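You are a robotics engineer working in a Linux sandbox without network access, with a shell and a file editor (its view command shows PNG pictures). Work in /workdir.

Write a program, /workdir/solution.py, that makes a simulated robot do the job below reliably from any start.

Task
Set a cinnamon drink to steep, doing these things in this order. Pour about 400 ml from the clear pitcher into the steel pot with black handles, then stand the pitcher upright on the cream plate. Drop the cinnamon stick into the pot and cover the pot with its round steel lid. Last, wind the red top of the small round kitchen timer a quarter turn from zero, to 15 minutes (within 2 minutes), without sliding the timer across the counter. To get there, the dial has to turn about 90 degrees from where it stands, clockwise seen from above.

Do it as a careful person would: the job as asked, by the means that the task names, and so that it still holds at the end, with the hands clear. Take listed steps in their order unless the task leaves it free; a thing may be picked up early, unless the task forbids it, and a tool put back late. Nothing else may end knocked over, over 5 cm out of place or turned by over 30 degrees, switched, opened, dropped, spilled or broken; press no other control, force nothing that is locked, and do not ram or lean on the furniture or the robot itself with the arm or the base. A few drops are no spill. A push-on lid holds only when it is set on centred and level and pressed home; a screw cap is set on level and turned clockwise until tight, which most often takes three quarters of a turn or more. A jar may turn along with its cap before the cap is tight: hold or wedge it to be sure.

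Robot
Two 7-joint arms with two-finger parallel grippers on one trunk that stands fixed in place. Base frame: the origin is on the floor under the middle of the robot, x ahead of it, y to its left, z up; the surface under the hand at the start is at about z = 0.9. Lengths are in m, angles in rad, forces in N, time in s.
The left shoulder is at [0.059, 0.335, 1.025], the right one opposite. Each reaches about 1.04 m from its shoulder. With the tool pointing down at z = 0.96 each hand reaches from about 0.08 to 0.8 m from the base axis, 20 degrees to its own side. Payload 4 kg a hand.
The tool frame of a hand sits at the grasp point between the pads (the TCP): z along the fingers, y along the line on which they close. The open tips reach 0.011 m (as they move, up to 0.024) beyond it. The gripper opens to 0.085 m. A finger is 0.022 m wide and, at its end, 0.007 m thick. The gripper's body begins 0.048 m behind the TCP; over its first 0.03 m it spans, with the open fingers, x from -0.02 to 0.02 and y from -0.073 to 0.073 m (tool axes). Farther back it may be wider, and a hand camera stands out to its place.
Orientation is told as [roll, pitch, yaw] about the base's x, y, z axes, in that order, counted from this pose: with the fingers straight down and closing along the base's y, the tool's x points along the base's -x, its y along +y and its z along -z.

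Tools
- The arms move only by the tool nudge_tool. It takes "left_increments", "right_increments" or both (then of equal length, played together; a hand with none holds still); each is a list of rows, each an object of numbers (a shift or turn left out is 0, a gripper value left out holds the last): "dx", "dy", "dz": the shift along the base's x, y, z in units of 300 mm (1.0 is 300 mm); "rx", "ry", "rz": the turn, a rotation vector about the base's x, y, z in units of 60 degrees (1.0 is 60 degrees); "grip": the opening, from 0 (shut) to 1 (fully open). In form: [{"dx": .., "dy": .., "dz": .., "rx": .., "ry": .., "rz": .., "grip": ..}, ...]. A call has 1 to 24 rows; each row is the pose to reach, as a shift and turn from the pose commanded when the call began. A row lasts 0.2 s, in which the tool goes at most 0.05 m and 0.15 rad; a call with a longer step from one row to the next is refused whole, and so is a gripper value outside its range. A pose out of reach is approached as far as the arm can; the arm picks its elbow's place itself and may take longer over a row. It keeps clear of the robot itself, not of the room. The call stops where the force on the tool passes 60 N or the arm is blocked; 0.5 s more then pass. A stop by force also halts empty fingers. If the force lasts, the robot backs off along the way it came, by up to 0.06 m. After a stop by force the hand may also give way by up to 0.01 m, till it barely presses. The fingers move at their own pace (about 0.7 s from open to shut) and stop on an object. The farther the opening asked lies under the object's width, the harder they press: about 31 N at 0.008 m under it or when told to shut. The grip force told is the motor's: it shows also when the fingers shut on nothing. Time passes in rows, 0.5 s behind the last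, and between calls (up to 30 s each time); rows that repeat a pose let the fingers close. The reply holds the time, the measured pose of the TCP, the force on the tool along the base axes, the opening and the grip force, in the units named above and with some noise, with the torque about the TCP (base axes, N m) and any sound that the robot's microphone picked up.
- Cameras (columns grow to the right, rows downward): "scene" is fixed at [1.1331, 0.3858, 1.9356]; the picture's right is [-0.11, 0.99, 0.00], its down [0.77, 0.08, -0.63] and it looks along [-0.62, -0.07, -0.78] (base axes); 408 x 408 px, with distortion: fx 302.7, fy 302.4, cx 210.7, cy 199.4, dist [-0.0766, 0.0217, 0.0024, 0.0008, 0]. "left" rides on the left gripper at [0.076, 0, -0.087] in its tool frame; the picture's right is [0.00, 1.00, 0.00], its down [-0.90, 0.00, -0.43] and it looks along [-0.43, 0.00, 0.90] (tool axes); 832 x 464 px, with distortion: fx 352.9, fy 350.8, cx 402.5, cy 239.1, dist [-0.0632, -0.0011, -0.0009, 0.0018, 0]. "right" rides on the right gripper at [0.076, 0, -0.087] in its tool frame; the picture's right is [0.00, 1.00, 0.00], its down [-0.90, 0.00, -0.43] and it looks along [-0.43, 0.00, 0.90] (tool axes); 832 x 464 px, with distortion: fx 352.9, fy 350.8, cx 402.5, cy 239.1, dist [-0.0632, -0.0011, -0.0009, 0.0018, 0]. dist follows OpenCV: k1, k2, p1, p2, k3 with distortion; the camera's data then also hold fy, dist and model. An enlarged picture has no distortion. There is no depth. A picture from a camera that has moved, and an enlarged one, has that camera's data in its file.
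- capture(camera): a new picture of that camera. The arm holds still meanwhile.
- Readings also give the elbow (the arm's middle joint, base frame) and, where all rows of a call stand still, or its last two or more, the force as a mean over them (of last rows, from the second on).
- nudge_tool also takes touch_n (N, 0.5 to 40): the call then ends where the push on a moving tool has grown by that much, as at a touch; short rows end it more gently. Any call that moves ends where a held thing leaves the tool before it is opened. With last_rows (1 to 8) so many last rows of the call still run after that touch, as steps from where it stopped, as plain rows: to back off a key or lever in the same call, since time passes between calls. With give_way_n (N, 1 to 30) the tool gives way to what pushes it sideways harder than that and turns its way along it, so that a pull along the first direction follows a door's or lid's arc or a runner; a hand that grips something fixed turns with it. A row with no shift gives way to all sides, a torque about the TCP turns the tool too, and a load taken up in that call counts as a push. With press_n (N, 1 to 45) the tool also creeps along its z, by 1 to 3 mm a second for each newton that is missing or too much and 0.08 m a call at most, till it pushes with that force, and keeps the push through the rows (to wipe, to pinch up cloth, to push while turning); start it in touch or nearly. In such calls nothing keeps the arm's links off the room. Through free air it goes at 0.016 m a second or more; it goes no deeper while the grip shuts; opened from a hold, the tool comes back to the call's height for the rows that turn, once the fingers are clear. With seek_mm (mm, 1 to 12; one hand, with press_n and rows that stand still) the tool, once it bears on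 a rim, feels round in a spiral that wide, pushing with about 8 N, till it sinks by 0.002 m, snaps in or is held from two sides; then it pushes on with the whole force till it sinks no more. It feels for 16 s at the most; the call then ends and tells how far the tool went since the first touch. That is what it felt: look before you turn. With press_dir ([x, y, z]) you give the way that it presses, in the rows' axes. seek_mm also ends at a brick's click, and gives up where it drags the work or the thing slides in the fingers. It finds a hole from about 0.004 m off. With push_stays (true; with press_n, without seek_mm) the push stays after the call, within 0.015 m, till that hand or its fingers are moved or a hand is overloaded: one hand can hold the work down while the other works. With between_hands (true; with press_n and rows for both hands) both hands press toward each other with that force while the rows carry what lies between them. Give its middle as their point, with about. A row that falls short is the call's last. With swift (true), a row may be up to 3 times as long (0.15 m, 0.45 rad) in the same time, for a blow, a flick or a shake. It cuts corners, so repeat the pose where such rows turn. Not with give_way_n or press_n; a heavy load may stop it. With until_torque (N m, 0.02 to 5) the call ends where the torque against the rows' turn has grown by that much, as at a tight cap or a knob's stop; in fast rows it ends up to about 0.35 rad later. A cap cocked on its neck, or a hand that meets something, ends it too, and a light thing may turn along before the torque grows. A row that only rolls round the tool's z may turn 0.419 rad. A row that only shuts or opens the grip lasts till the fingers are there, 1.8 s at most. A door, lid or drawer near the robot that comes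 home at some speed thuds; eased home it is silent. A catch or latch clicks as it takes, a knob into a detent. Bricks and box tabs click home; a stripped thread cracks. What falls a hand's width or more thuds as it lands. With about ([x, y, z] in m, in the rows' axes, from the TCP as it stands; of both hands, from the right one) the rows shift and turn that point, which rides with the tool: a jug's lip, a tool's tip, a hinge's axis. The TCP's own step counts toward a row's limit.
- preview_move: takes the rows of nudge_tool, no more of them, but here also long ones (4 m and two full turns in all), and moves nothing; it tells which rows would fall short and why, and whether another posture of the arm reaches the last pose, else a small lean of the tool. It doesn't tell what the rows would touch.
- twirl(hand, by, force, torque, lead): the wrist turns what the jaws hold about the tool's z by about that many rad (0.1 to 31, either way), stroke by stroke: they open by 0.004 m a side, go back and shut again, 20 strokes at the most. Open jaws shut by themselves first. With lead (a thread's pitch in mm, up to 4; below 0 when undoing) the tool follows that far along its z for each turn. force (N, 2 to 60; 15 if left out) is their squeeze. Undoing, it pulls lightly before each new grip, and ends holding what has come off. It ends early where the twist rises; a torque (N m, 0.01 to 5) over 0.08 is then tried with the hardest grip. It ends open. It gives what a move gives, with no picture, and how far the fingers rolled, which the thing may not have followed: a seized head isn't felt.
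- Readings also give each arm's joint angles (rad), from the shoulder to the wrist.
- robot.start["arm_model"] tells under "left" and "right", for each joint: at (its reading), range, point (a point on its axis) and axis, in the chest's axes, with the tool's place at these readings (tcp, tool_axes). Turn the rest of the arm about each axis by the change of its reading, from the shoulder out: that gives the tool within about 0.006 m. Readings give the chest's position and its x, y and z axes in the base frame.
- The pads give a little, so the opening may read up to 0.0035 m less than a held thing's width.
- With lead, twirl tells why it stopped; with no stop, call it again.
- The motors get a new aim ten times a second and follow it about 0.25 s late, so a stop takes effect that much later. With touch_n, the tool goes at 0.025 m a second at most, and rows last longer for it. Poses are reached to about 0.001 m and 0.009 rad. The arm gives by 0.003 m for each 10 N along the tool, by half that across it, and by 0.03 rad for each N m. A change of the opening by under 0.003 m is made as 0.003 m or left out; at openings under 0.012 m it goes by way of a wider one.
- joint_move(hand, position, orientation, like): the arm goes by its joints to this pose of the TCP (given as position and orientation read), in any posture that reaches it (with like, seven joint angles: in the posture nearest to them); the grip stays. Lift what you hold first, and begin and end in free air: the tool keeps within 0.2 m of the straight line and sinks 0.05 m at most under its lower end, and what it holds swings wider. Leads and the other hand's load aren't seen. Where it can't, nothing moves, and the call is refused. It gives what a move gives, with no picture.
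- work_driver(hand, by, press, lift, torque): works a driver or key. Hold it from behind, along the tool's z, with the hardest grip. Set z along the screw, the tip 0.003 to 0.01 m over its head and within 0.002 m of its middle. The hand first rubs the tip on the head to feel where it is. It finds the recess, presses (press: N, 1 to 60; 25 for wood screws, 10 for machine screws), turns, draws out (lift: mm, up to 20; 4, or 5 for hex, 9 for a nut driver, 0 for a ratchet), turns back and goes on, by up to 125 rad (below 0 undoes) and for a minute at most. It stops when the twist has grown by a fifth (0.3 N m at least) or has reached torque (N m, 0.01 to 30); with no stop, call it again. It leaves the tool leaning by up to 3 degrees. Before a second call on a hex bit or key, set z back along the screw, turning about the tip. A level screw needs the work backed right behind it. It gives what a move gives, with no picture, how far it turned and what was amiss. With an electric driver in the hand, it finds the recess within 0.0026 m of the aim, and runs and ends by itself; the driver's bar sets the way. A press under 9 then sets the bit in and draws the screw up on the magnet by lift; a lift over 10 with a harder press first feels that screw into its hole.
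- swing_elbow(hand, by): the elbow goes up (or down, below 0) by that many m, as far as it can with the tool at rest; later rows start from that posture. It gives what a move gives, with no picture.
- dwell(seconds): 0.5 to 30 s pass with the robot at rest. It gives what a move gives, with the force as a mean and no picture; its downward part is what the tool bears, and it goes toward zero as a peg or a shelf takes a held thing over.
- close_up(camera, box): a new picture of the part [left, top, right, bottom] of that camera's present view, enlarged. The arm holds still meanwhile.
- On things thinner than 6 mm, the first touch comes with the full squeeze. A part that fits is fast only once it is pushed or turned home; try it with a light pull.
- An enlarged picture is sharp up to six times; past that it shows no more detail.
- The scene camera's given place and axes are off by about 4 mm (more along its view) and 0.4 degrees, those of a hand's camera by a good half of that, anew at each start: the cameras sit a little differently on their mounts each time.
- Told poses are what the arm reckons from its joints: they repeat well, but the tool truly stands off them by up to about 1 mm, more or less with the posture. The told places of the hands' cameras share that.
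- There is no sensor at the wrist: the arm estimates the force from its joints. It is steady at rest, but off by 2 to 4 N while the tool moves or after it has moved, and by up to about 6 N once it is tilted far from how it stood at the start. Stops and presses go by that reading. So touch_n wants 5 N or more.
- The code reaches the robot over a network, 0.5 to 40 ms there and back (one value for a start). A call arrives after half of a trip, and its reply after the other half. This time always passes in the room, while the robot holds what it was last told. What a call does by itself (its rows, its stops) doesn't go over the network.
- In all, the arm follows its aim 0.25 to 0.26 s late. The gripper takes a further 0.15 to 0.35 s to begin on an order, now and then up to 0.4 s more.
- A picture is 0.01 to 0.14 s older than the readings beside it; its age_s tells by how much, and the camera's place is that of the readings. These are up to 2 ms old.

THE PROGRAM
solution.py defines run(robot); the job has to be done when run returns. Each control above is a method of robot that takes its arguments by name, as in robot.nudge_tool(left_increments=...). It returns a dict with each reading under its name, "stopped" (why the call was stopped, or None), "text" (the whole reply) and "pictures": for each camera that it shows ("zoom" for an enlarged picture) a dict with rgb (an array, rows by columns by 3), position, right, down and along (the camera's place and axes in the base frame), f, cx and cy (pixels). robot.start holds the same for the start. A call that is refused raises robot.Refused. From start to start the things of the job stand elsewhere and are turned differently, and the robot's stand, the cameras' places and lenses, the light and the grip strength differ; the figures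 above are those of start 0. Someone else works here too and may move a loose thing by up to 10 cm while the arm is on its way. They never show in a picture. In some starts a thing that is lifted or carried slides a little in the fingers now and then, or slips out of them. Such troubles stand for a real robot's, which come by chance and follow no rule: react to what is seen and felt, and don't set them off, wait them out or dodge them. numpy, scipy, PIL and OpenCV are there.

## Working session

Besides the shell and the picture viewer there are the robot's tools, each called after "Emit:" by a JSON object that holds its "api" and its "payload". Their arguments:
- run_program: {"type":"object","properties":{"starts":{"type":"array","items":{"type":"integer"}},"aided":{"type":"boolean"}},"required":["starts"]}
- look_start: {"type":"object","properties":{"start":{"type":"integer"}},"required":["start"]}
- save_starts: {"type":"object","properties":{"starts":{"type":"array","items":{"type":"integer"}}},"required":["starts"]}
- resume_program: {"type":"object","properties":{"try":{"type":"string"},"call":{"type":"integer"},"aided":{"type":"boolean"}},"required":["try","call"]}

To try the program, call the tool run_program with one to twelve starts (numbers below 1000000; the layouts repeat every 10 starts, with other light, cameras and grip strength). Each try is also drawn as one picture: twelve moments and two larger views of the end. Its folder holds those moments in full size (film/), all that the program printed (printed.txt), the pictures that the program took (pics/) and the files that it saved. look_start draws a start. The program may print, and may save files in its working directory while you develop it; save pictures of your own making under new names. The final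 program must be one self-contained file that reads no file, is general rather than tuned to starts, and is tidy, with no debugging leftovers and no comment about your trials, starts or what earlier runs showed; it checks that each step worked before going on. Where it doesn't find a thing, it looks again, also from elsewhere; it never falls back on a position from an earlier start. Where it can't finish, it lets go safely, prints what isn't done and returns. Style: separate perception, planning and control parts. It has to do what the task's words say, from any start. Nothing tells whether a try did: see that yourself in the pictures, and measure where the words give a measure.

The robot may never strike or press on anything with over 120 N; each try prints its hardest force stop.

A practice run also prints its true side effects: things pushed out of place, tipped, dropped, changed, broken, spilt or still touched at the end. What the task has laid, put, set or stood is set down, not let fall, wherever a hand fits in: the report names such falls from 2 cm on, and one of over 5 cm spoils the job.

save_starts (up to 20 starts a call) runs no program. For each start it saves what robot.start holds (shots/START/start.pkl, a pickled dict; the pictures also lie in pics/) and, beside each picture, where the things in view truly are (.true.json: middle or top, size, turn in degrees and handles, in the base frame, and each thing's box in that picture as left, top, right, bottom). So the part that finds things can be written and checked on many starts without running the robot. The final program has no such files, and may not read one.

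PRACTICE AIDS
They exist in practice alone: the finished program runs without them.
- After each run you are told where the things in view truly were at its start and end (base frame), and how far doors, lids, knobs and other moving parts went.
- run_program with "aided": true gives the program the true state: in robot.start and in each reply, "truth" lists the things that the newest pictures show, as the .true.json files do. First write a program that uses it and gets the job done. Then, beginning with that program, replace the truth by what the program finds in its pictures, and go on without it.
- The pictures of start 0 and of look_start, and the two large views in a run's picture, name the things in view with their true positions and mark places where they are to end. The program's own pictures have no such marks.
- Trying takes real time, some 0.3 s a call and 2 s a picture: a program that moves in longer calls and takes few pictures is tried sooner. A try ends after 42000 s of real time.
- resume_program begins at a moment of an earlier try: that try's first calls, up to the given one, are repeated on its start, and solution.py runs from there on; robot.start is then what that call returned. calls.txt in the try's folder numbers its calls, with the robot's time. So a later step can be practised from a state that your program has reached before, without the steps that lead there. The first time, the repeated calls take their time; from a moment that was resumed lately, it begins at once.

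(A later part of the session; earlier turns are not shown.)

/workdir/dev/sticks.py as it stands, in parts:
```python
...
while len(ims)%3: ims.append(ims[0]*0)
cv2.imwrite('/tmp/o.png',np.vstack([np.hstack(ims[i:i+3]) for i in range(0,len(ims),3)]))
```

View /workdir/runs/038_start228/film.png

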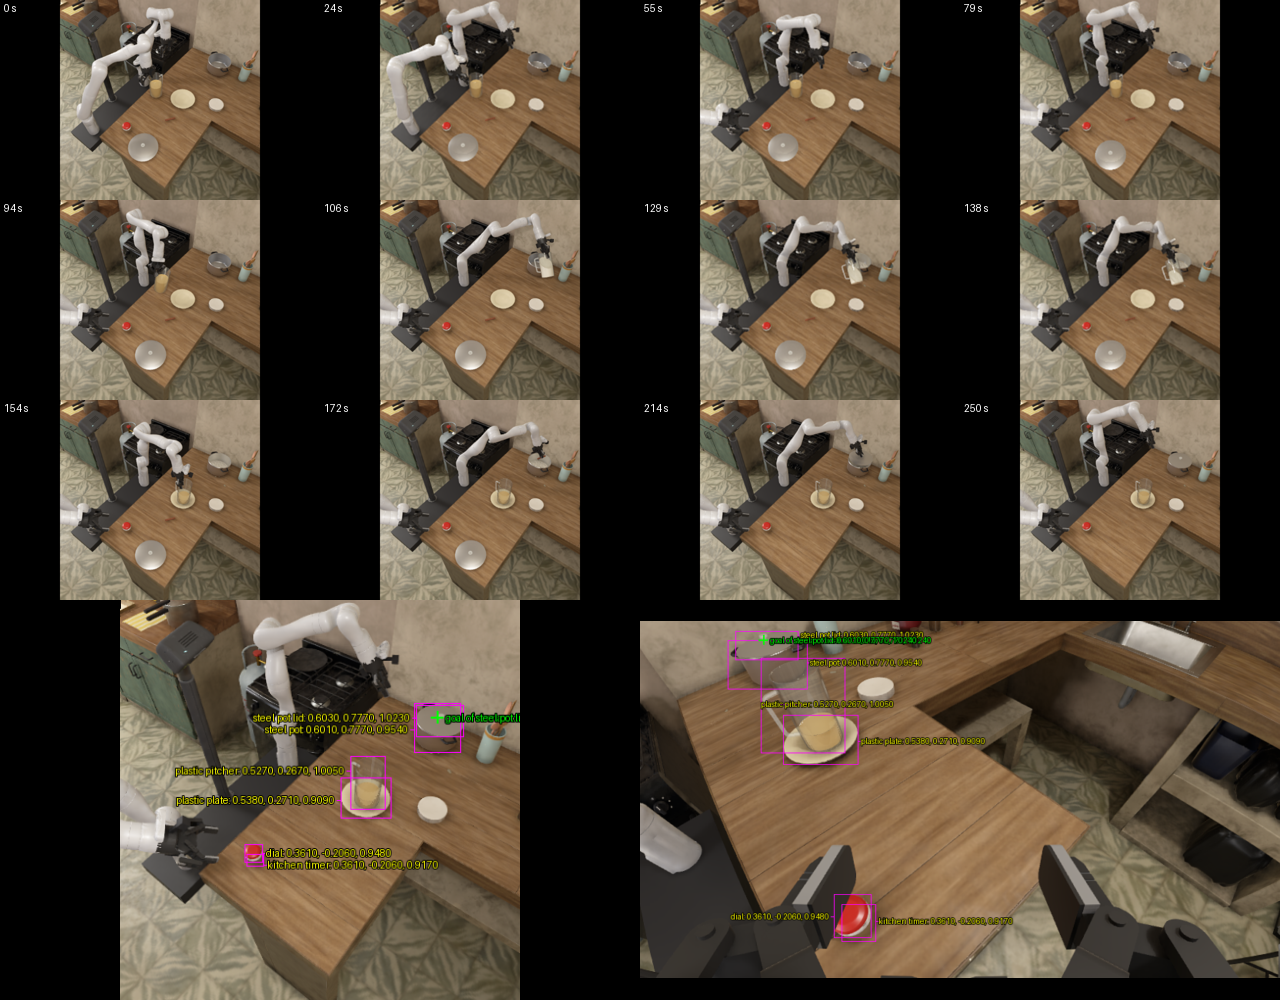

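```bash
cd /workdir && cat runs/038_start228/pics/079_zoom.json; echo; python3 - <<'E'
import cv2,numpy as np
d='runs/038_start228/pics/'
fs=['048_zoom','057_zoom','079_zoom','084_zoom','107_zoom','112_zoom','126_zoom','071_zoom','050_zoom','059_zoom','081_zoom','086_zoom','109_zoom','114_zoom','128_zoom','073_zoom','069_left','096_left','098_zoom','100_zoom']
ims=[]
for f in fs:
    m=cv2.imread(d+f+'.png'); k=380/max(m.shape[:2]); m=cv2.resize(m,None,fx=k,fy=k); c=np.zeros((380,380,3),np.uint8); c[:m.shape[0],:m.shape[1]]=m; cv2.putText(c,f,(5,20),0,.6,(0,255,0),2); ims.append(c)
cv2.imwrite('/tmp/o.png',np.vstack([np.hstack(ims[i:i+4]) for i in range(0,20,4)]))
E
cat dev/pit.py dev/lg.py dev/x_pour.py; cat runs/038_start228/calls.txt | head -3
```

```text
{"position": [0.4044, -0.3956, 1.3881], "right": [0.7305, -0.6829, -0.0003], "down": [-0.5491, -0.5871, -0.5947], "along": [0.4059, 0.4346, -0.8039], "f": 904.3, "cx": 918.7, "cy": 570.0, "age_s": 0.017}
exec(open('/workdir/dev/lg.py').read())
import sys
def survey(d):
    V,D=load(d); V=V[:12]
    cams=list({id(v.camera):v.camera for v in V}.values())
    return V,cams,true_room(int(d.split('start')[1])%10).things
ALL=[d.split('/')[-1] for d in sorted(glob.glob('/workdir/runs/01[679]_*')+glob.glob('/workdir/runs/02[0189]_*')+glob.glob('/workdir/runs/0[3-9]*')) if os.path.exists(d+'/log.pkl')]
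exec(open('/workdir/dev/ptest.py').read())
def load(d):
    D=pickle.load(open(glob.glob(f'/workdir/runs/{d}')[0]+'/log.pkl','rb')); st=D['start']
    C={s:Chain(st,s) for s in('left','right')}
    cams=dict(left=Camera((0.002,0.005)),right=Camera((0.002,0.005)),scene=Camera((0.004,0.007)))
    for n,(o,w) in D['log'][-1]['cams'].items(): cams[n].seat(o); cams[n].wood=w
    V=[]
    for e in D['log']:
        v=View(e['pic'],cams[e['cam']]); v.name=e['cam']; v.tag=e['tag']; v.e=e
        for s,(q,P,o) in e['arms'].items():
            if s==e['cam']: v.block_fingers(P,o); v.block_balls(C[s].cover(q)[:-len(HAND_BALLS)])
            else: v.block_balls(C[s].cover(q))
        v.block_balls(e['hiding']); [v.block(h) for h in e.get('hulls',[])]; V.append(v)
    return V,D
def raw(v): return np.ascontiguousarray(np.asarray(v.e['pic']['rgb'])[:,:,::-1]).astype(np.uint8)
def lab(m,t):
    m=m.copy(); cv2.putText(m,str(t),(5,int(m.shape[0]*.06)+8),0,m.shape[0]/700+.2,(0,255,0),2); return m
def body(robot):
    job=Job(robot)
    if see_through(robot,job,job.survey):
        see_through(robot,job,job.pour)
        if job.left.load: job.gauge(job.left,np.linspace(0.05,0.09,4))
_pp=pour_poses
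def pour_poses(pot,route,tilts):
    print('pour tilts',tilts.max()/DEG,'way',route['way']/DEG,'aside',route['aside'],'grip',route['grip'][:3,3]); return _pp(pot,route,tilts)
def run(robot): devrun(robot,body)
1 1.3 s nudge_tool
2 8.5 s joint_move
3 16.7 s joint_move
```

View /tmp/o.png

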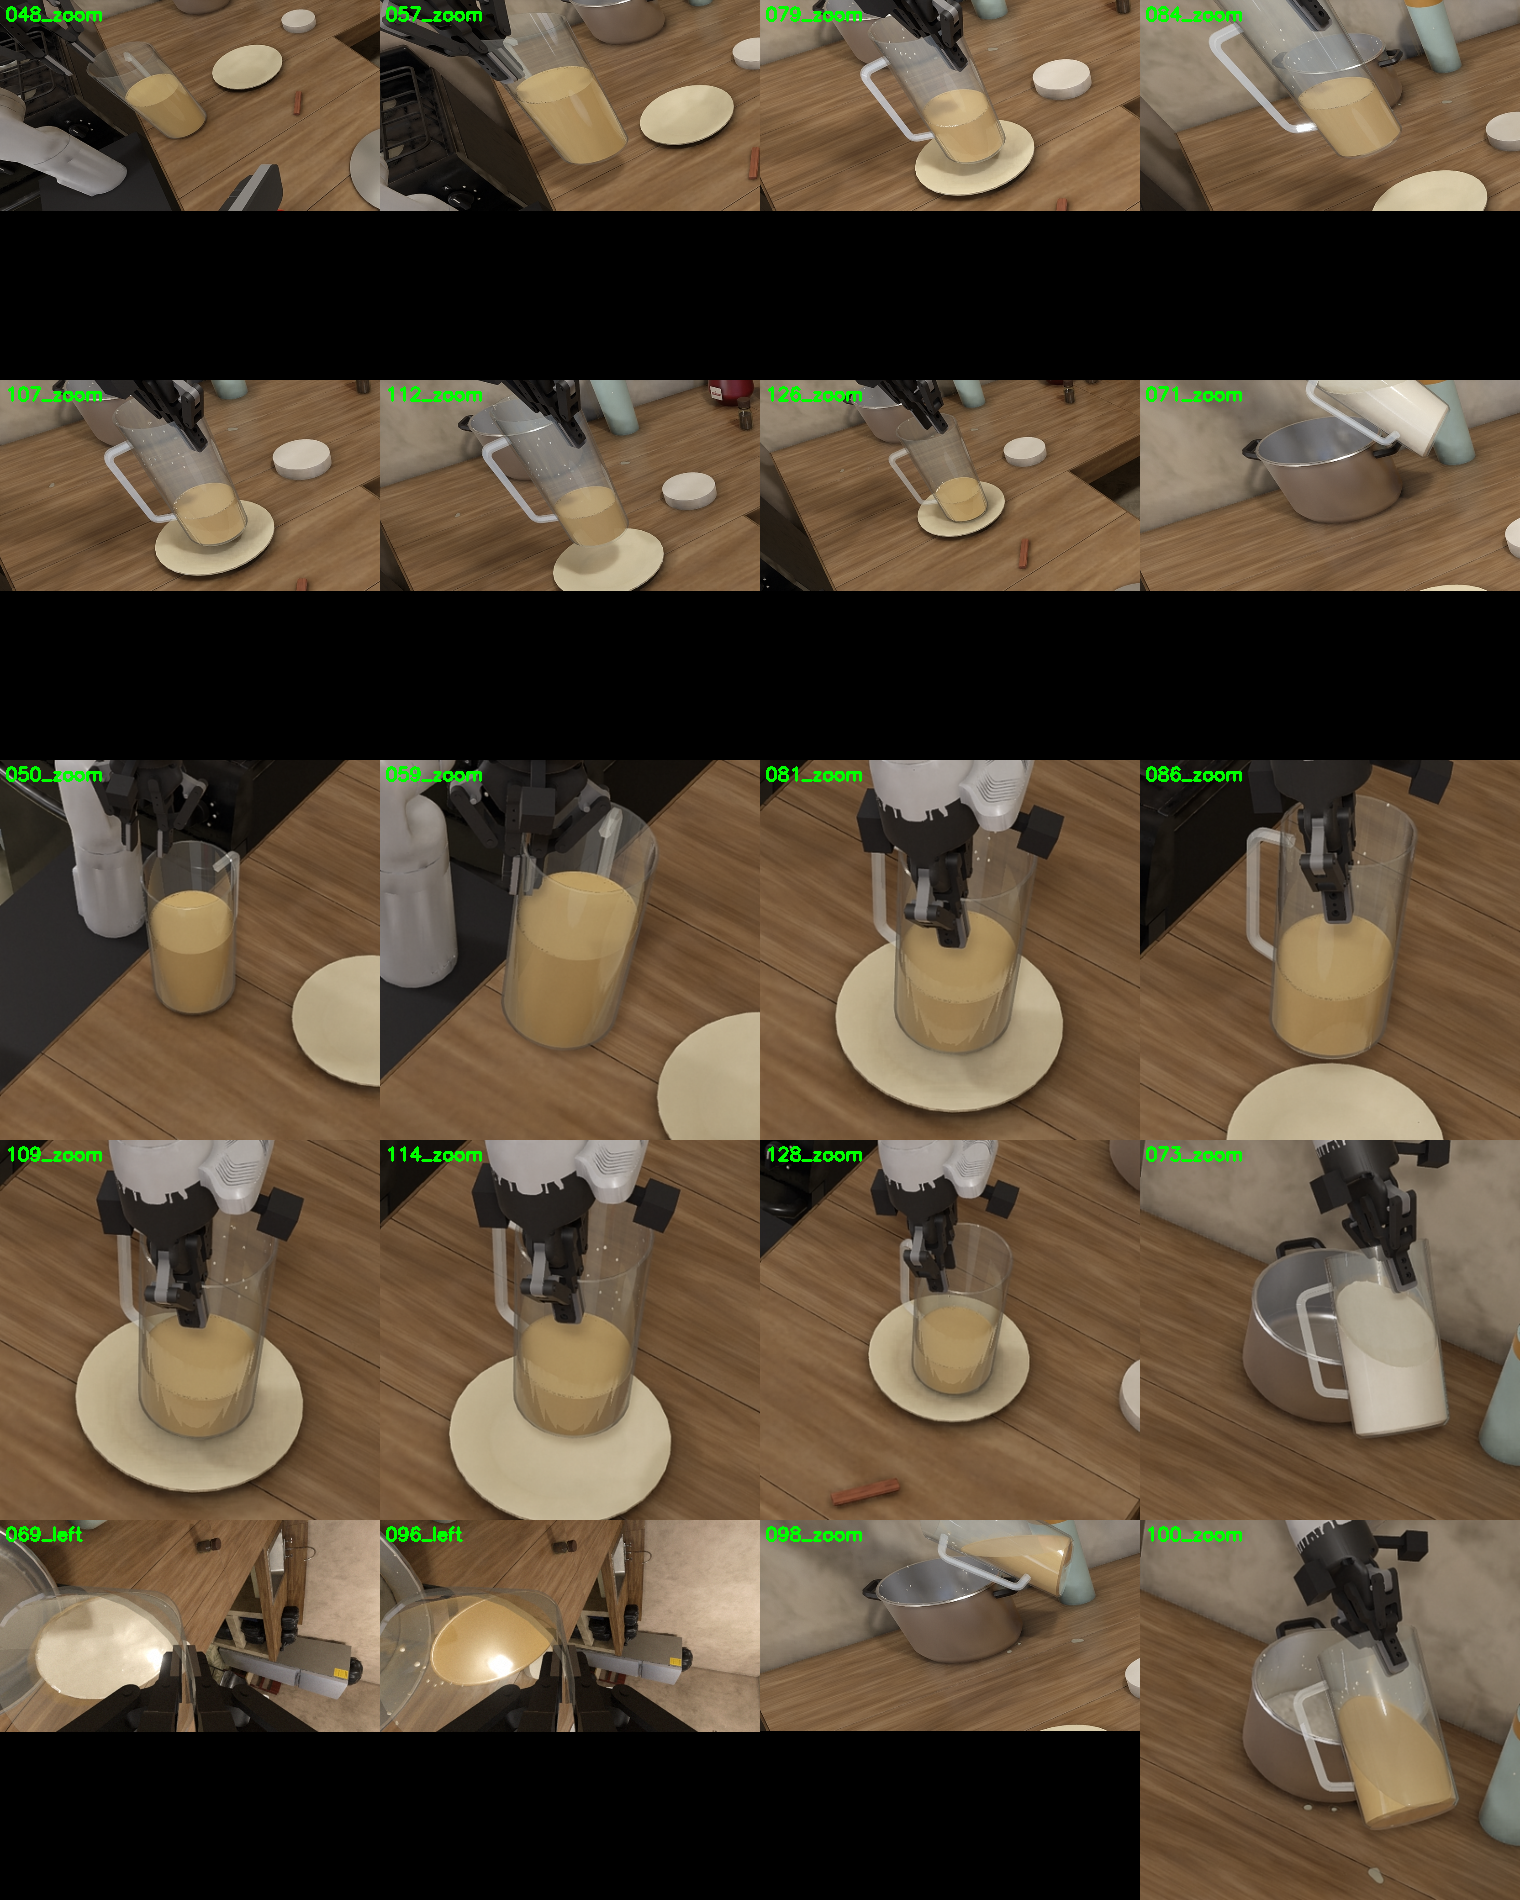

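```bash
cd /workdir && for d in runs/032*; do echo == $d; ls -la $d/log.pkl 2>/dev/null | awk '{print $5}'; grep -hE "survey|come_to|close_on|pour tilts|gauge|see_hang|Trouble" $d/log.txt | cut -c1-260; done; ls runs/034_start208 runs/034_start218; ls runs/034_start208/pics | wc -l
```

```text
== runs/032_start101
   0.0-  96.3 survey  level 0.1198 wall 0.909 spots 278 pot(0.3384 0.6677 0.900 y243) plate(0.5886 0.1132 0.900 y0) lid(0.4900 -0.2085 0.900 y-0) disc(0.7705 0.3319 0.900 y-0) timer(0.4003 -0.0108 0.900 y133) stick(0.2789 0.0625 0.900 y119) pitcher(0.2563 0.33
 101.9- 106.8 come_to left pitcher True lean 0 ar 40 side 1 cost 2.28
 106.8- 111.8 close_on left pitcher op 0.0061 gf 43.2 F [-3.1 -0.7  0.4]
 116.8- 116.8 see_hang left level 0.1182 slide -0.0006 foot [0.3152 0.3214 0.9809] tilt 9.3 views33 true ([0.306, 0.315, 1.083], 80.0, 9, [0.969, 1.196])
pour tilts 72.88006861194935 way 155.0 aside 0.0 grip [0.0407 0.0341 0.173 ]
 143.9- 143.9 see_hang left level 0.0720 slide 0.0008 foot [0.6046 0.0966 0.9352] tilt 8.0 views47 true ([0.578, 0.094, 1.034], 27.0, 8, [0.925, 1.143])
 143.9- 143.9 gauge left level 0.0720 poured 375 foot [0.6046 0.0966 0.9352] up [-0.1018  0.0951  0.9903] true ([0.578, 0.094, 1.034], 27.0, 8, [0.925, 1.143])
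 143.9- 143.9 see_hang left level 0.0712 slide 0.0002 foot [0.6044 0.0965 0.9348] tilt 7.5 views51 true ([0.578, 0.094, 1.034], 27.0, 8, [0.924, 1.143])
 143.9- 143.9 gauge left level 0.0712 poured 381 foot [0.6044 0.0965 0.9348] up [-0.0913  0.0934  0.9914] true ([0.578, 0.094, 1.034], 27.0, 8, [0.924, 1.143])
== runs/032_start60
   0.0-  78.2 survey  level 0.1189 wall 0.905 spots 233 pot(0.5636 0.7288 0.900 y165) plate(0.6028 0.2833 0.900 y0) lid(0.5508 -0.1235 0.900 y0) disc(0.8187 0.5031 0.900 y-0) timer(0.2790 -0.0593 0.900 y73) stick(0.5408 0.0866 0.900 y173) pitcher(0.2987 0.2349
  83.1-  88.9 come_to left pitcher True lean 0 ar -110 side 1 cost 2.95
  88.9-  93.9 close_on left pitcher op 0.006 gf 38.6 F [ 3.6  2.3 -0.7]
  98.4-  98.4 see_hang left level 0.1147 slide 0.0015 foot [0.342  0.2238 0.9802] tilt 8.4 views27 true ([0.366, 0.239, 1.079], -166.0, 9, [0.967, 1.191])
pour tilts 73.0778714132168 way 149.99999999999997 aside 0.03 grip [-0.0182 -0.0499  0.173 ]
 125.7- 125.7 see_hang left level 0.0699 slide 0.0031 foot [0.6241 0.2714 0.935 ] tilt 7.6 views41 true ([0.629, 0.281, 1.036], -165.0, 8, [0.923, 1.148])
 125.7- 125.7 gauge left level 0.0699 poured 384 foot [0.6241 0.2714 0.935 ] up [-0.1217  0.0538  0.9911] true ([0.629, 0.281, 1.036], -165.0, 8, [0.923, 1.148])
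 125.7- 125.7 see_hang left level 0.0705 slide 0.0018 foot [0.6236 0.2738 0.9337] tilt 6.9 views45 true ([0.629, 0.281, 1.035], -165.0, 8, [0.923, 1.148])
 125.7- 125.7 gauge left level 0.0705 poured 380 foot [0.6236 0.2738 0.9337] up [-0.1149  0.0369  0.9927] true ([0.629, 0.281, 1.035], -165.0, 8, [0.923, 1.148])
== runs/032_start62
40671264
   0.0-  74.6 survey  level 0.1209 wall 0.905 spots 235 pot(0.4701 0.6507 0.900 y279) plate(0.6712 0.0906 0.900 y-0) lid(0.6363 -0.2614 0.900 y0) disc(0.7713 0.3135 0.900 y-0) timer(0.3040 -0.3276 0.900 y-4) stick(0.2225 0.2204 0.900 y24) pitcher(0.3943 0.1032
  79.8-  85.7 come_to left pitcher True lean 0 ar -110 side 1 cost 2.35
  85.7-  90.6 close_on left pitcher op 0.006 gf 39.4 F [-1.4  2.   2.4]
  95.2-  95.2 see_hang left level 0.1169 slide -0.0004 foot [0.462  0.1225 0.9816] tilt 8.6 views24 true ([0.46, 0.149, 1.079], -116.0, 9, [0.967, 1.191])
pour tilts 72.61253671266567 way 135.0 aside 0.0 grip [-0.0182 -0.0499  0.173 ]
 121.4- 121.4 see_hang left level 0.0716 slide 0.0000 foot [0.6867 0.0812 0.9398] tilt 6.7 views38 true ([0.692, 0.076, 1.04], 151.0, 7, [0.931, 1.149])
 121.4- 121.4 gauge left level 0.0716 poured 387 foot [0.6867 0.0812 0.9398] up [-0.098   0.0636  0.9931] true ([0.692, 0.076, 1.04], 151.0, 7, [0.931, 1.149])
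 121.4- 121.4 see_hang left level 0.0711 slide -0.0010 foot [0.6852 0.0813 0.9393] tilt 4.3 views42 true ([0.692, 0.076, 1.04], 151.0, 7, [0.931, 1.149])
 121.4- 121.4 gauge left level 0.0711 poured 391 foot [0.6852 0.0813 0.9393] up [-0.0584  0.0463  0.9972] true ([0.692, 0.076, 1.04], 151.0, 7, [0.931, 1.149])
== runs/032_start64
   0.0-  91.6 survey  level 0.1195 wall 0.957 spots 221 pot(0.5449 0.8302 0.900 y90) plate(0.6527 0.3994 0.900 y0) lid(0.5205 -0.0495 0.900 y-0) disc(0.8686 0.5464 0.900 y-0) timer(0.3686 0.1628 0.900 y184) stick(0.6026 0.2318 0.900 y18) pitcher(0.4049 0.3266 
  98.6- 102.9 come_to left pitcher True lean 0 ar -110 side 1 cost 3.38
 102.9- 107.8 close_on left pitcher op 0.0056 gf 22.0 F [0.  4.3 2.2]
 111.5- 111.5 see_hang left level 0.1179 slide 0.0059 foot [0.4556 0.3274 0.9753] tilt 9.0 views30 true ([0.461, 0.355, 1.073], -125.0, 9, [0.961, 1.186])
pour tilts 72.94444013331413 way 160.0 aside 0.03 grip [-0.0182 -0.0499  0.173 ]
 138.6- 138.6 see_hang left level 0.0711 slide 0.0054 foot [0.6734 0.3941 0.9313] tilt 7.2 views44 true ([0.679, 0.4, 1.033], -163.0, 8, [0.922, 1.145])
 138.6- 138.6 gauge left level 0.0711 poured 380 foot [0.6734 0.3941 0.9313] up [-0.1152  0.0475  0.9922] true ([0.679, 0.4, 1.033], -163.0, 8, [0.922, 1.145])
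 138.6- 138.6 see_hang left level 0.0712 slide -0.0003 foot [0.6735 0.394  0.9319] tilt 7.4 views48 true ([0.679, 0.4, 1.034], -163.0, 8, [0.922, 1.145])
 138.6- 138.6 gauge left level 0.0712 poured 379 foot [0.6735 0.394  0.9319] up [-0.1222  0.0429  0.9916] true ([0.679, 0.4, 1.034], -163.0, 8, [0.922, 1.145])
== runs/032_start65
   0.0-  95.4 survey  level 0.1194 wall 0.905 spots 202 pot(0.6046 0.6723 0.900 y246) plate(0.7452 0.2605 0.900 y0) lid(0.6539 -0.1979 0.900 y-0) disc(0.8680 0.4344 0.900 y0) timer(0.4211 -0.1088 0.900 y171) stick(0.3209 0.1251 0.900 y117) pitcher(0.4849 0.317
 101.1- 105.8 come_to left pitcher True lean 0 ar -110 side 1 cost 2.60
 105.8- 110.8 close_on left pitcher op 0.006 gf 34.9 F [-3.9  1.   2.5]
 114.9- 114.9 see_hang left level 0.1156 slide -0.0003 foot [0.5418 0.3254 0.9814] tilt 8.7 views33 true ([0.528, 0.35, 1.079], -91.0, 9, [0.967, 1.191])
pour tilts 72.96106373830808 way 155.0 aside 0.0 grip [-0.0182 -0.0499  0.173 ]
 139.9- 139.9 see_hang left level 0.0700 slide -0.0004 foot [0.4314 0.1776 0.9299] tilt 2.4 views47 true ([0.441, 0.194, 1.03], -129.0, 2, [0.926, 1.133])
 139.9- 139.9 gauge left level 0.0700 poured 388 foot [0.4314 0.1776 0.9299] up [-0.0194  0.0362  0.9992] true ([0.441, 0.194, 1.03], -129.0, 2, [0.926, 1.133])
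 139.9- 139.9 see_hang left level 0.0709 slide -0.0005 foot [0.4317 0.1778 0.9304] tilt 2.3 views51 true ([0.441, 0.194, 1.03], -129.0, 2, [0.926, 1.133])
 139.9- 139.9 gauge left level 0.0709 poured 381 foot [0.4317 0.1778 0.9304] up [-0.0204  0.0343  0.9992] true ([0.441, 0.194, 1.03], -129.0, 2, [0.926, 1.133])
== runs/032_start68
   0.0-  80.8 survey  level 0.1201 wall 0.905 spots 270 pot(0.5997 0.7762 0.900 y321) plate(0.5374 0.2709 0.900 y-0) lid(0.5476 -0.2448 0.900 y-0) disc(0.7865 0.3798 0.900 y0) timer(0.3610 -0.2064 0.900 y80) stick(0.5656 0.0533 0.900 y52) pitcher(0.3218 0.1924
  85.6-  92.4 come_to left pitcher True lean 12 ar 110 side 1 cost 3.98
  92.4-  97.2 close_on left pitcher op 0.0045 gf 36.5 F [ 1.9  1.8 -0.8]
 101.2- 101.2 see_hang left level 0.1186 slide 0.0002 foot [0.3585 0.202  0.9807] tilt 8.2 views27 true ([0.361, 0.226, 1.079], -63.0, 8, [0.97, 1.188])
pour tilts 72.79768774258531 way 140.0 aside 0.05 grip [-0.0182  0.0499  0.173 ]
 126.8- 126.8 see_hang left level 0.0814 slide 0.0016 foot [0.542  0.2736 0.9346] tilt 1.4 views41 true ([0.522, 0.268, 1.036], 6.0, 1, [0.934, 1.137])
 126.8- 126.8 gauge left level 0.0814 poured 305 foot [0.542  0.2736 0.9346] up [-0.0121 -0.0207  0.9997] true ([0.522, 0.268, 1.036], 6.0, 1, [0.934, 1.137])
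 129.7- 129.7 see_hang left level 0.0789 slide -0.0007 foot [0.4961 0.3005 1.0406] tilt 8.1 views45 true ([0.472, 0.308, 1.14], 11.0, 8, [1.03, 1.249])
pour tilts 73.97684814858538 way 140.0 aside 0.05 grip [-0.0157  0.0492  0.1746]
 153.9- 153.9 see_hang left level 0.0634 slide -0.0011 foot [0.5377 0.2714 0.9367] tilt 0.3 views59 true ([0.519, 0.268, 1.038], 6.0, 0, [0.937, 1.138])
 153.9- 153.9 gauge left level 0.0634 poured 443 foot [0.5377 0.2714 0.9367] up [ 0.0041 -0.0035  1.    ] true ([0.519, 0.268, 1.038], 6.0, 0, [0.937, 1.138])
 153.9- 153.9 see_hang left level 0.0639 slide 0.0008 foot [0.5372 0.2723 0.9357] tilt 0.3 views63 true ([0.519, 0.268, 1.037], 6.0, 0, [0.937, 1.137])
 153.9- 153.9 gauge left level 0.0639 poured 440 foot [0.5372 0.2723 0.9357] up [0.005  0.0007 1.    ] true ([0.519, 0.268, 1.037], 6.0, 0, [0.937, 1.137])
== runs/032_start69
40670938
   0.0-  77.0 survey  level 0.1195 wall 0.953 spots 274 pot(0.5243 0.8400 0.900 y12) plate(0.6057 0.3100 0.900 y-0) lid(0.6710 0.0498 0.900 y0) disc(0.8178 0.5360 0.900 y-0) timer(0.3506 0.0145 0.900 y-64) stick(0.3942 0.1545 0.900 y97) pitcher(0.4134 0.3699 0
  81.9-  85.8 come_to left pitcher True lean 0 ar -110 side 1 cost 4.28
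  85.8-  90.6 close_on left pitcher op 0.0059 gf 26.7 F [-1.1  0.4  0.2]
  94.1-  94.1 see_hang left level 0.1176 slide 0.0005 foot [0.4691 0.3892 0.9796] tilt 9.1 views24 true ([0.455, 0.415, 1.078], -86.0, 9, [0.966, 1.19])
pour tilts 72.95096577507724 way 155.0 aside 0.05 grip [-0.0182 -0.0499  0.173 ]
 116.3- 116.3 see_hang left level 0.0710 slide 0.0003 foot [0.6279 0.2999 0.9365] tilt 8.2 views38 true ([0.632, 0.314, 1.037], -149.0, 9, [0.924, 1.149])
 116.3- 116.3 gauge left level 0.0710 poured 380 foot [0.6279 0.2999 0.9365] up [-0.1372  0.0405  0.9897] true ([0.632, 0.314, 1.037], -149.0, 9, [0.924, 1.149])
 116.3- 116.3 see_hang left level 0.0712 slide 0.0014 foot [0.6281 0.2996 0.9351] tilt 8.1 views42 true ([0.632, 0.314, 1.035], -149.0, 9, [0.923, 1.148])
 116.3- 116.3 gauge left level 0.0712 poured 379 foot [0.6281 0.2996 0.9351] up [-0.134   0.0422  0.9901] true ([0.632, 0.314, 1.035], -149.0, 9, [0.923, 1.148])
== runs/032_start77
40668847
   0.0-  77.7 survey  level 0.1204 wall 0.957 spots 272 pot(0.3698 0.6820 0.900 y54) plate(0.6198 0.3347 0.900 y-0) lid(0.4362 -0.1597 0.900 y0) disc(0.8192 0.4647 0.900 y-0) timer(0.2965 0.0499 0.900 y19) stick(0.4382 0.1793 0.900 y116) pitcher(0.3129 0.3071 
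  83.3-  88.4 come_to left pitcher True lean 0 ar -85 side 1 cost 2.24
  88.4-  93.2 close_on left pitcher op 0.006 gf 35.9 F [-1.4  1.6  0.5]
  98.4-  98.4 see_hang left level 0.1174 slide -0.0009 foot [0.3638 0.3014 0.9816] tilt 8.8 views24 true ([0.378, 0.32, 1.081], -159.0, 9, [0.972, 1.189])
pour tilts 72.72082335585083 way 149.99999999999997 aside 0.0 grip [ 0.0046 -0.0529  0.173 ]
 120.6- 120.6 see_hang left level 0.0690 slide 0.0025 foot [0.647  0.327  0.9335] tilt 10.0 views38 true ([0.649, 0.333, 1.034], -168.0, 10, [0.92, 1.148])
 120.6- 120.6 gauge left level 0.0690 poured 403 foot [0.647  0.327  0.9335] up [-0.172   0.025   0.9848] true ([0.649, 0.333, 1.034], -168.0, 10, [0.92, 1.148])
 120.6- 120.6 see_hang left level 0.0727 slide -0.0003 foot [0.6471 0.3283 0.933 ] tilt 10.3 views42 true ([0.649, 0.334, 1.035], -168.0, 9, [0.921, 1.148])
 120.6- 120.6 gauge left level 0.0727 poured 375 foot [0.6471 0.3283 0.933 ] up [-0.1747  0.0395  0.9838] true ([0.649, 0.334, 1.035], -168.0, 9, [0.921, 1.148])
== runs/032_start78
   0.0-  81.8 survey  level 0.1191 wall 0.901 spots 236 pot(0.5986 0.7758 0.900 y141) plate(0.5378 0.2707 0.900 y0) lid(0.5500 -0.2447 0.900 y0) disc(0.7868 0.3800 0.900 y0) timer(0.3621 -0.2070 0.900 y79) stick(0.5669 0.0533 0.900 y53) pitcher(0.3226 0.1916 0
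  86.7-  93.6 come_to left pitcher True lean 12 ar 110 side 1 cost 3.96
  93.6-  98.6 close_on left pitcher op 0.0041 gf 31.1 F [0.7 1.8 0.1]
 103.0- 103.0 see_hang left level 0.1197 slide 0.0046 foot [0.3601 0.2053 0.9771] tilt 7.1 views27 true ([0.363, 0.225, 1.08], -65.0, 8, [0.971, 1.189])
 114.9- 114.9 see_hang left level 0.1218 slide 0.0041 foot [0.687  0.494  1.0169] tilt 47.2 views36 true ([0.615, 0.523, 1.088], 41.0, 46, [0.966, 1.21])
pour tilts 73.03756656902542 way 140.0 aside 0.03 grip [-0.0182  0.0499  0.173 ]
 133.1- 133.1 see_hang left level 0.0725 slide 0.0112 foot [0.5528 0.2715 0.9247] tilt 4.3 views50 true ([0.527, 0.267, 1.026], 5.0, 4, [0.92, 1.131])
 133.1- 133.1 gauge left level 0.0725 poured 366 foot [0.5528 0.2715 0.9247] up [-0.0744 -0.0017  0.9972] true ([0.527, 0.267, 1.026], 5.0, 4, [0.92, 1.131])
 133.1- 133.1 see_hang left level 0.0768 slide 0.0029 foot [0.5525 0.2732 0.9226] tilt 3.8 views54 true ([0.527, 0.267, 1.026], 5.0, 4, [0.92, 1.132])
 133.1- 133.1 gauge left level 0.0768 poured 333 foot [0.5525 0.2732 0.9226] up [-0.065  -0.0136  0.9978] true ([0.527, 0.267, 1.026], 5.0, 4, [0.92, 1.132])
runs/034_start208:
calls.txt
film.png
printed.txt
solution.py

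runs/034_start218:
printed.txt
solution.py
0ls: cannot access 'runs/034_start208/pics': No such file or directory
```

```bash
cd /workdir && cat src/30_planning.py; cat dev/x_pour2.py
```

```text
# ======================================================================================
# Planning
# ======================================================================================

JOINT_MARGIN = 0.06
CLEARANCE, COMFORT = 0.008, 0.05

# For each load, the arches over which it may go: the least height and the most radius of the
# tool, and the part of the way over which it rises to them.
ARCHES = {None: [(0, 1, 0.15), (1.08, 0.6, 0.15), (1.17, 0.5, 0.15), (1.25, 0.42, 0.15), (1.22, 0.52, 0)],
          "pitcher": [(0, 1, 0.15), (1.16, 0.56, 0.15), (1.22, 0.45, 0.15), (1.24, 0.5, 0)],
          "stick": [(0, 1, 0.15), (1.0, 0.4, 0.15), (1.07, 0.55, 0.15), (1.07, 0.38, 0.15), (1.18, 0.5, 0.15),
                    (1.07, 0.36, 0), (1.18, 0.5, 0)],
          "lid": [(0, 1, 0.15), (1.04, 0.4, 0.15), (1.09, 0.62, 0.15), (1.09, 0.4, 0.15), (1.19, 0.58, 0.15),
                  (1.09, 0.33, 0.05), (1.19, 0.6, 0), (1.24, 0.48, 0)]}

MAST = (0.0, 0.0, 0.0, 0.06, 0.0, 1.7)
MAST_HEAD = (0.02, 0.0, 0.0, 0.13, 1.48, 1.7)

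# Balls (x, y, z, radius) that cover the hand, in the tool frame.
HAND_BALLS = np.array([
    [0, 0, 0.008, 0.016], [0, 0.03, -0.02, 0.02], [0, -0.03, -0.02, 0.02],
    [0, 0.048, -0.065, 0.027], [0, -0.048, -0.065, 0.027], [0, 0, -0.075, 0.03],
    [0, 0, -0.125, 0.048], [0, 0, -0.185, 0.05], [0, 0, -0.245, 0.05],
    [0.078, 0, -0.105, 0.035], [0.06, 0, -0.165, 0.04]])


def balls(centres, radius):
    centres = np.reshape(centres, (-1, 3))
    return np.column_stack([centres, np.full(len(centres), radius)])


# Balls that cover each thing that is carried, in its own frame.
LOAD_BALLS = {
    "pitcher": np.vstack([
        *(balls([0, 0, height], pitcher_radius(height)) for height in (0.052, 0.083, 0.114, 0.145)),
        balls(ring(0.036, 0.015, all_round(8)), 0.017), balls(ring(0.040, 0.184, all_round(8)), 0.017),
        balls([[PITCHER_HANDLE_REACH, 0, height] for height in (0.06, 0.093, 0.127, 0.16)], 0.014)]),
    "lid": np.vstack([balls(ring(0.094, 0.012, all_round(16)), 0.014), balls([0, 0, 0.02], 0.02)]),
    "stick": balls([[along, 0, 0.005] for along in (-0.033, 0, 0.033)], 0.009)}


def solids(name, thing):
    """Upright tubes (x, y, inner radius, outer radius, bottom, top) that cover a thing."""
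    def tube(along, inner, outer, bottom, top, across=0.0):
        x, y, _ = carry(thing.pose, np.array([[along, across, 0]]))[0]
        return x, y, inner, outer, thing.z + bottom, thing.z + top

    return {
        "pitcher": [tube(0, 0, PITCHER_RIM_RADIUS, 0, PITCHER_HEIGHT), tube(0.07, 0, 0.024, 0.04, 0.176)],
        "pot": [tube(0, POT_RADIUS - 0.004, POT_RADIUS, 0, POT_HEIGHT)] + [
            tube(along, 0, 0.024, 0.075, 0.1, across) for along in (-0.123, 0.123) for across in (-0.018, 0.018)],
        "plate": [tube(0, 0, PLATE_RADIUS, 0, PLATE_HEIGHT)],
        "lid": [tube(0, 0, LID_RADIUS, 0, 0.02), tube(0, 0, KNOB_RADIUS, 0, 0.04)],
        "stick": [tube(along, 0, 0.015, 0, STICK_HEIGHT) for along in (-0.027, 0, 0.027)],
        "timer": [tube(0, 0, TIMER_RADIUS, 0, TIMER_HEIGHT)],
        "disc": [tube(0, 0, 0.062, 0, 0.026)],
        "crock": [tube(0, 0, 0.052, 0, 0.17), tube(0, 0, 0.09, 0.17, 0.22), tube(0, 0, 0.125, 0.22, 0.3)],
    }[name]


class Chain:
    """The kinematics of one arm; every method takes many postures at once."""

    def __init__(self, start, side):
        model = start["arm_model"][side]
        chest = shift(*start["chest position"])
        chest[:3, :3] = np.transpose(start["chest axes"])
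        self.home = np.array(model["at"])
        self.low, self.high = np.transpose(model["range"])
        self.points = carry(chest, np.array(model["point"]))
        axes = np.array(model["axis"]) @ chest[:3, :3].T
        self.axes = axes / np.linalg.norm(axes, axis=1, keepdims=True)
        self.cross = np.cross(np.eye(3), self.axes[:, None])
        tool = shift(*model["tcp"])
        tool[:3, :3] = Rotation.from_matrix(np.transpose(model["tool_axes"])).as_matrix()
        self.tool = chest @ tool
        self.shoulder, elbow, wrist = self.points[1::2]
        self.span = np.linalg.norm(elbow - self.shoulder) + np.linalg.norm(wrist - elbow)
        self.hand_length = np.linalg.norm(self.tool[:3, 3] - wrist)

    def forward(self, q):
        """The tool's pose, and a point and the axis of each joint."""
        frame = np.tile(np.eye(4), (len(q), 1, 1))
        points, axes = np.zeros((2, len(q), 7, 3))
        for j, angle in enumerate((q - self.home).T[:, :, None, None]):
            matrix = frame[:, :3, :3]
            points[:, j] = matrix @ self.points[j] + frame[:, :3, 3]
            axes[:, j] = matrix @ self.axes[j]
            cross = self.cross[j]
            matrix = matrix @ (np.eye(3) + np.sin(angle) * cross + (1 - np.cos(angle)) * (cross @ cross))
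            frame[:, :3, :3] = matrix
            frame[:, :3, 3] = points[:, j] - matrix @ self.points[j]
        return frame @ self.tool, points, axes

    def follow(self, q, poses, rounds=2):
        """The least change of the joints toward the poses, as the robot's own rows make it."""
        for _ in range(rounds):
            tool, points, axes = self.forward(q)
            error = np.hstack([poses[..., :3, 3] - tool[:, :3, 3], 0.3 * turn_between(tool, poses)])
            rates = np.concatenate([np.cross(axes, tool[:, None, :3, 3] - points), 0.3 * axes], 2)
            damped = np.swapaxes(rates, 1, 2) @ rates + 1e-4 * np.eye(6)
            step = (rates @ np.linalg.solve(damped, error[..., None]))[..., 0]
            q = q + step * 0.4 / np.abs(step).max(1, keepdims=True).clip(0.4)
        return q, np.linalg.norm(error, axis=1)

    def margin(self, q):
        return np.minimum(q - self.low, self.high - q)

    def easy_posture(self, pose):
        """A posture for the pose with the elbow high and every joint far from its ends."""
        seeds = np.random.default_rng(0).uniform(self.low, self.high, (300, 7))
        q, error = self.follow(seeds, pose, 40)
        q = wrap(q)
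        ease = self.margin(q).min(1).clip(max=0.4) + 2 * self.forward(q)[1][:, 3, 2]
        ease -= 0.1 * np.abs(q[:, [2, 4]]).sum(1)
        usable = (error < 1e-3) & (self.margin(q).min(1) > 0)
        return q[np.where(usable, ease, -np.inf).argmax()] if usable.any() else None

    def body(self, q):
        """Balls that cover the arm and its hand."""
        tool, points, _ = self.forward(q)
        shoulder, elbow, wrist = points[:, 1], points[:, 3], points[:, 5]
        links = [a + (b - a) * part for a, b in ((shoulder, elbow), (elbow, wrist))
                 for part in (0.25, 0.5, 0.75, 1.0)]
        centres = np.concatenate([np.stack(links, 1), carry(tool, HAND_BALLS[:, :3])], 1)
        return centres, np.r_[np.full(len(links), 0.058), HAND_BALLS[:, 3]]

    def cover(self, q):
        """Balls (x, y, z, radius) for one posture: first the arm's pedestal and links, then its hand."""
        centres, radii = self.body(q[None])
        pedestal = balls(self.shoulder - np.outer([0.28, 0.21, 0.14, 0.07, 0], [0, 0, 1]), 0.066)
        return np.vstack([pedestal, np.column_stack([centres[0], radii])])

    def to_polar(self, poses):
        """Poses as radius, bearing, height, twist and swing about the shoulder."""
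        out = poses[..., :2, 3] - self.shoulder[:2]
        upright = poses @ DOWN
        twist = np.arctan2(upright[..., 1, 0] - upright[..., 0, 1], upright[..., 0, 0] + upright[..., 1, 1])
        swing = rotation_vector(turn(z=-twist) @ upright)
        return np.stack([np.linalg.norm(out, axis=-1), heading(out), poses[..., 2, 3],
                         wrap(twist - heading(out)), swing[..., 0], swing[..., 1]], -1)

    def from_polar(self, polar):
        radius, bearing, height, twist, swing_x, swing_y = np.moveaxis(polar, -1, 0)
        place = shift(self.shoulder[0] + radius * np.cos(bearing),
                      self.shoulder[1] + radius * np.sin(bearing), height)
        return place @ turn(z=twist + bearing) @ turn(swing_x, swing_y) @ DOWN

    def eased(self, poses, lean):
        """The poses turned about the TCP so that the hand leans back toward its shoulder."""
        bearing = heading(poses[..., :2, 3] - self.shoulder[:2])
        leaning = turn(lean * np.sin(bearing), -lean * np.cos(bearing)) @ poses
        leaning[..., :3, 3] = poses[..., :3, 3]
        return leaning

    @staticmethod
    def extent(a, b):
        """About how far the tool goes and turns between two polar poses."""
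        change = b - a
        sweep = np.maximum(a[..., 0], b[..., 0]) * change[..., 1]
        way = np.sqrt(change[..., 0] ** 2 + sweep ** 2 + change[..., 2] ** 2)
        swing = np.linalg.norm(change[..., 4:], axis=-1)
        return way, np.hypot(change[..., 1] + change[..., 3], swing) + 0.2 * swing


class Search:
    """Many routes for one arm, grown leg by leg; those that fail are dropped on the way.

    Each route has a value under each name in `choice`: what was chosen for it by `branch`
    and whatever is stored with `note`.
    """

    def __init__(self, chain, q, pose, room, others):
        self.chain, self.room = chain, room
        self.fixed = [MAST, MAST_HEAD] + [(x, y, 0, r + 0.02, z - r, z + r) for x, y, z, r in others]
        self.load = None
        self.choice = {"q": q[None], "keys": chain.to_polar(pose)[None, None], "cost": np.zeros(1)}

    def __getitem__(self, name):
        return self.choice[name]

    def __len__(self):
        return len(self["cost"])

    def note(self, **values):
        self.choice.update(values)

    def select(self, rows):
        self.choice = {name: values[rows] for name, values in self.choice.items()}

    def branch(self, **options):
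        for name, values in options.items():
            count = len(self)
            self.select(np.repeat(np.arange(count), len(values)))
            self.choice[name] = np.array(values)[np.tile(np.arange(len(values)), count)]

    def charge(self, cost):
        self.choice["cost"] = self["cost"] + cost

    def hold(self, name, grip):
        """From here on the hand carries a thing; grip is the tool's pose in its frame."""
        self.load = name
        self.note(grip=np.broadcast_to(grip, (len(self), 4, 4)))

    def mark(self, name):
        """Remember under a name how many key poses the routes have so far."""
        self.note(**{name: np.full(len(self), self["keys"].shape[1])})

    def rule_out(self, poses, touching=()):
        """Drop the routes for which these poses are plainly too far or not free."""
        wrist = carry(poses, np.array([[0, 0, -self.chain.hand_length]]))[:, 0]
        slack = self.chain.span - np.linalg.norm(wrist - self.chain.shoulder, axis=1)
        room = self._clearance(carry(poses, HAND_BALLS[:, :3]), HAND_BALLS[:, 3], poses, touching)
        self.charge(0.5 * (1 - slack / 0.05).clip(0) + 0.3 * (1 - room / COMFORT).clip(0))
        self.select((slack > 0) & (room > CLEARANCE))

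    def go(self, poses, touching=(), comfort=COMFORT):
        """One short leg to these poses; the things named in `touching` are no obstacles on it."""
        if len(self):
            self.note(goal=self.chain.to_polar(np.broadcast_to(poses, (len(self), 4, 4))))
            self.select(np.abs(self["goal"][:, 3] - self["keys"][:, -1, 3]) < np.pi)
            self._leg(self["goal"], touching, comfort)

    def travel(self, poses):
        """Legs to these poses, over the best of some arches."""
        if not len(self):
            return
        self.note(goal=self.chain.to_polar(np.broadcast_to(poses, (len(self), 4, 4))),
                  origin=self["keys"][:, -1], parent=np.arange(len(self)))
        self.branch(arch=ARCHES[self.load])
        if self.load:
            self.charge(3 * (self["arch"][:, 0] - self["goal"][:, 2]).clip(0))
        for near, far in (("origin", "goal"), ("goal", "origin")):
            via = self[near] + self["arch"][:, 2:] * (self[far] - self[near])
            via[:, 2] = np.maximum(via[:, 2], self["arch"][:, 0])
            via[:, 0] = np.minimum(via[:, 0], self["arch"][:, 1])
            self._leg(via)
        self._leg(self["goal"])
        self.select(np.argsort(self["cost"]))
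        self.select(np.unique(self["parent"], return_index=True)[1])

    def in_batches(self, add, size=48):
        """Let `add` go on with the cheapest routes, and with dearer ones only if those all fail."""
        self.select(np.argsort(self["cost"]))
        choice, load, count, first = self.choice, self.load, len(self), 0
        while first < count:
            self.choice, self.load = choice, load
            self.select(slice(first, first + size))
            add(self)
            if len(self):
                return
            first, size = first + size, 2 * size

    def best(self):
        """The values of the cheapest route, or None."""
        if len(self):
            row = self["cost"].argmin()
            return {name: values[row] for name, values in self.choice.items()}
        return None

    def _leg(self, goal, touching=(), comfort=COMFORT):
        if not len(self):
            return
        least = CLEARANCE
        if self["keys"].shape[1] == 1:
            tool = self.chain.from_polar(self["keys"][:, 0])
            least = min(least, self._clearance(*self.chain.body(self["q"]), tool, touching).min() - 0.002)
        self.note(keys=np.concatenate([self["keys"], goal[:, None]], 1), worry=np.zeros(len(self)))
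        way, angle = self.chain.extent(self["keys"][:, -2], goal)
        steps = int(max(way.max() / 0.035, angle.max() / 0.2)) + 1
        for part in np.arange(1, steps + 1) / steps:
            start, end = self["keys"][:, -2], self["keys"][:, -1]
            poses = self.chain.from_polar(start + part * (end - start))
            q, error = self.chain.follow(self["q"], poses, 3)
            room = self._clearance(*self.chain.body(q), poses, touching)
            margin = self.chain.margin(q)
            worry = (2 * (1 - room / comfort).clip(0) ** 2 + 3 * (1 - margin.min(1) / 0.4).clip(0) ** 2
                     + 2 * (1 - margin[:, 3] / 0.6).clip(0) ** 2 + (1 - np.abs(q[:, 5]) / 0.4).clip(0))
            self.charge(0.08 * np.linalg.norm(q - self["q"], axis=1))
            self.note(q=q, worry=np.maximum(self["worry"], worry))
            self.select((error < 2e-3) & (margin.min(1) > JOINT_MARGIN) & (room > least))
            if not len(self):
                return
        self.charge(0.5 * self["worry"])

    def _clearance(self, centres, radii, poses, touching):
        tubes = self.fixed + [tube for name, thing in self.room.things.items()
                              if name != self.load and name not in touching for tube in solids(name, thing)]
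        if self.load:
            load = LOAD_BALLS[self.load]
            centres = np.concatenate([centres, carry(poses @ inverse(self["grip"]), load[:, :3])], 1)
            radii = np.r_[radii, load[:, 3]]
        gap = self.room.wall_y - centres[..., 1]
        if "counter" not in touching:
            gap = np.minimum(gap, centres[..., 2] - COUNTER_Z)
        x, y, z = np.moveaxis(centres.astype(np.float32), -1, 0)
        for tube_x, tube_y, inner, outer, bottom, top in np.array(tubes, np.float32):
            out = np.hypot(x - tube_x, y - tube_y)
            beside = np.maximum(out - outer, inner - out).clip(0)
            gap = np.minimum(gap, np.hypot(beside, np.maximum(z - top, bottom - z).clip(0)))
        return (gap - radii).min(1, initial=np.inf)


VARS=[(o,w,p,0,0) for o in (0.03,0.05,0.08) for w,p in ((4.5,73),(8,74),(16,75))]+[(0.05,16,71.5,2,0),(0.045,8,74,0,0.05),(0.018,8,74,0,0)]
def body(robot):
    global OVERHANG
    k=variant('p2')%12; OVERHANG,rate,peak,hold,aside=VARS[k]; print('variant',k,VARS[k])
    J=Job(robot); J.survey(); L=J.left; E=J.eyes; R=J.room
    print(R.things['pot'],R.things['pitcher'],J.level)
    t0=46*DEG
    S=J.search(L); S.branch(around=[57.5*DEG],side=(1,),lean=[0])
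    S.note(grip=rim_grip(S['around'],S['side'],S['lean'])); add_pick(S,'pitcher',0.07); b=S.best()
    L.run(b['keys'][1:b['over']],grip=0.03); tag('hover'); v=E.take('left'); old=R.things['pitcher']
    th=find([v],drink_look(J.level),around(old,0.2)); print('hover',th,old,tr('pitcher')); th.yaw=old.yaw; R.things['pitcher']=th
    G=th.pose@b['grip']; L.move(shift(z=0.07)@G); L.move(G); L.set_grip(0); print('closed',L.opening,L.reading('grip_force'))
    tag('closed'); E.take('left')
    L.move(shift(z=LIFT)@G)
    def shots(t,wait=0):
        tag(t)
        if wait: L.dwell(wait)
        c=(L.aim@inverse(b['grip'])@shift(z=0.1))[:3,3]
        E.enlarge('right',c,0.15); E.enlarge('scene',c,0.15); E.take('left')
        print(t,L.reply['clock'],'op',L.opening,'F',L.reading('contact_force'),'T',L.reading('ft_torque'),'tooltilt %.1f'%(np.arccos((L.pose@inverse(b['grip']))[2,2])/DEG),tr('pitcher'))
    shots('up0')
    new=find([E.latest['left']],LOOKS['pot'],around(R.things['pot'],0.2)); print('pot',new,tr('pot'))
    pt=tr('pot')[0]; R.things['pot'].x,R.things['pot'].y=pt[:2]
    S=J.search(L); S.hold('pitcher',b['grip']); ob=S.branch
    def br(**kw):
        if 'way' in kw: kw=dict(way=np.array([130,140,150])*DEG,aside=[aside])
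        ob(**kw)
    S.branch=br; add_pour(S,t0,77*DEG); r=S.best(); print('pour',r['cost'],r['way']/DEG,r['aside'],r['entry'])
    tag('carry'); L.run(r['keys'][1:r['at_pot']],STEADY); shots('pot')
    ls=heading(-b['grip'][:2,3])
    def pp(t): return shift(z=np.interp(t,[t0,56*DEG],[0.012,0]))@pour_pose(R.things['pot'],r['way'],r['aside'],ls,t)@b['grip']
    up=np.r_[np.array([47,49.5,52.5,56]),np.linspace(56,peak,int((peak-56)/rate/0.2)+2)[1:],[peak]*int(hold/0.2)]*DEG
    print('rows',len(up),'lip z',[round((pp(t*DEG)@inverse(b['grip'])@turn(z=ls)@shift(0.055,0,0.2))[2,3],4) for t in (57,65,73)])
    tag('pour'); L.nudge(pp(up)); shots('peak')
    tag('back'); L.nudge(pp(np.interp([0.1,0.3,0.5,0.68,0.84,0.95,1],[0,1],[peak*DEG,t0]))); shots('back')
    tag('carry2'); L.run([r['keys'][r['at_pot']-2]],STEADY)
    S=J.search(L); S.hold('pitcher',b['grip']); p=R.things['plate']; add_put(S,(p.x,p.y,0.904),'plate',PITCHER_ARCHES); r2=S.best()
    if r2 is None:
        L.run(r['keys'][:r['at_pot']-2][::-1],STEADY); S=J.search(L); S.hold('pitcher',b['grip']); add_put(S,(p.x,p.y,0.904),'plate',PITCHER_ARCHES); r2=S.best()
    r=r2; L.run(r['keys'][1:r['over_spot']],STEADY); shots('plate',1); L.move(shift(z=0.012)@r['put']); print(L.lower_to_touch(0.025,7),L.pose[2,3]-r['put'][2,3])
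    L.set_grip(0.03); L.move(shift(z=0.07)@L.aim); shots('clear',2)
    views=[E.latest['left'],E.enlarge('scene',np.array([p.x,p.y,0.97]),0.12),E.enlarge('right',np.array([p.x,p.y,0.97]),0.12)]
    f=find_pitcher(views,around(p,0.1),0.905); print('after',f,f and volume_under(J.level)-volume_under(f[1]))
    J.travel(L,lookout(L.chain,0.33,40,1.36,0,25)); tag('spill'); E.take('left'); pot=R.things['pot']; E.enlarge('scene',np.array([pot.x,pot.y,0.93]),0.33); E.enlarge('right',np.array([pot.x,pot.y,0.93]),0.3)
def run(robot): devrun(robot,body)
```

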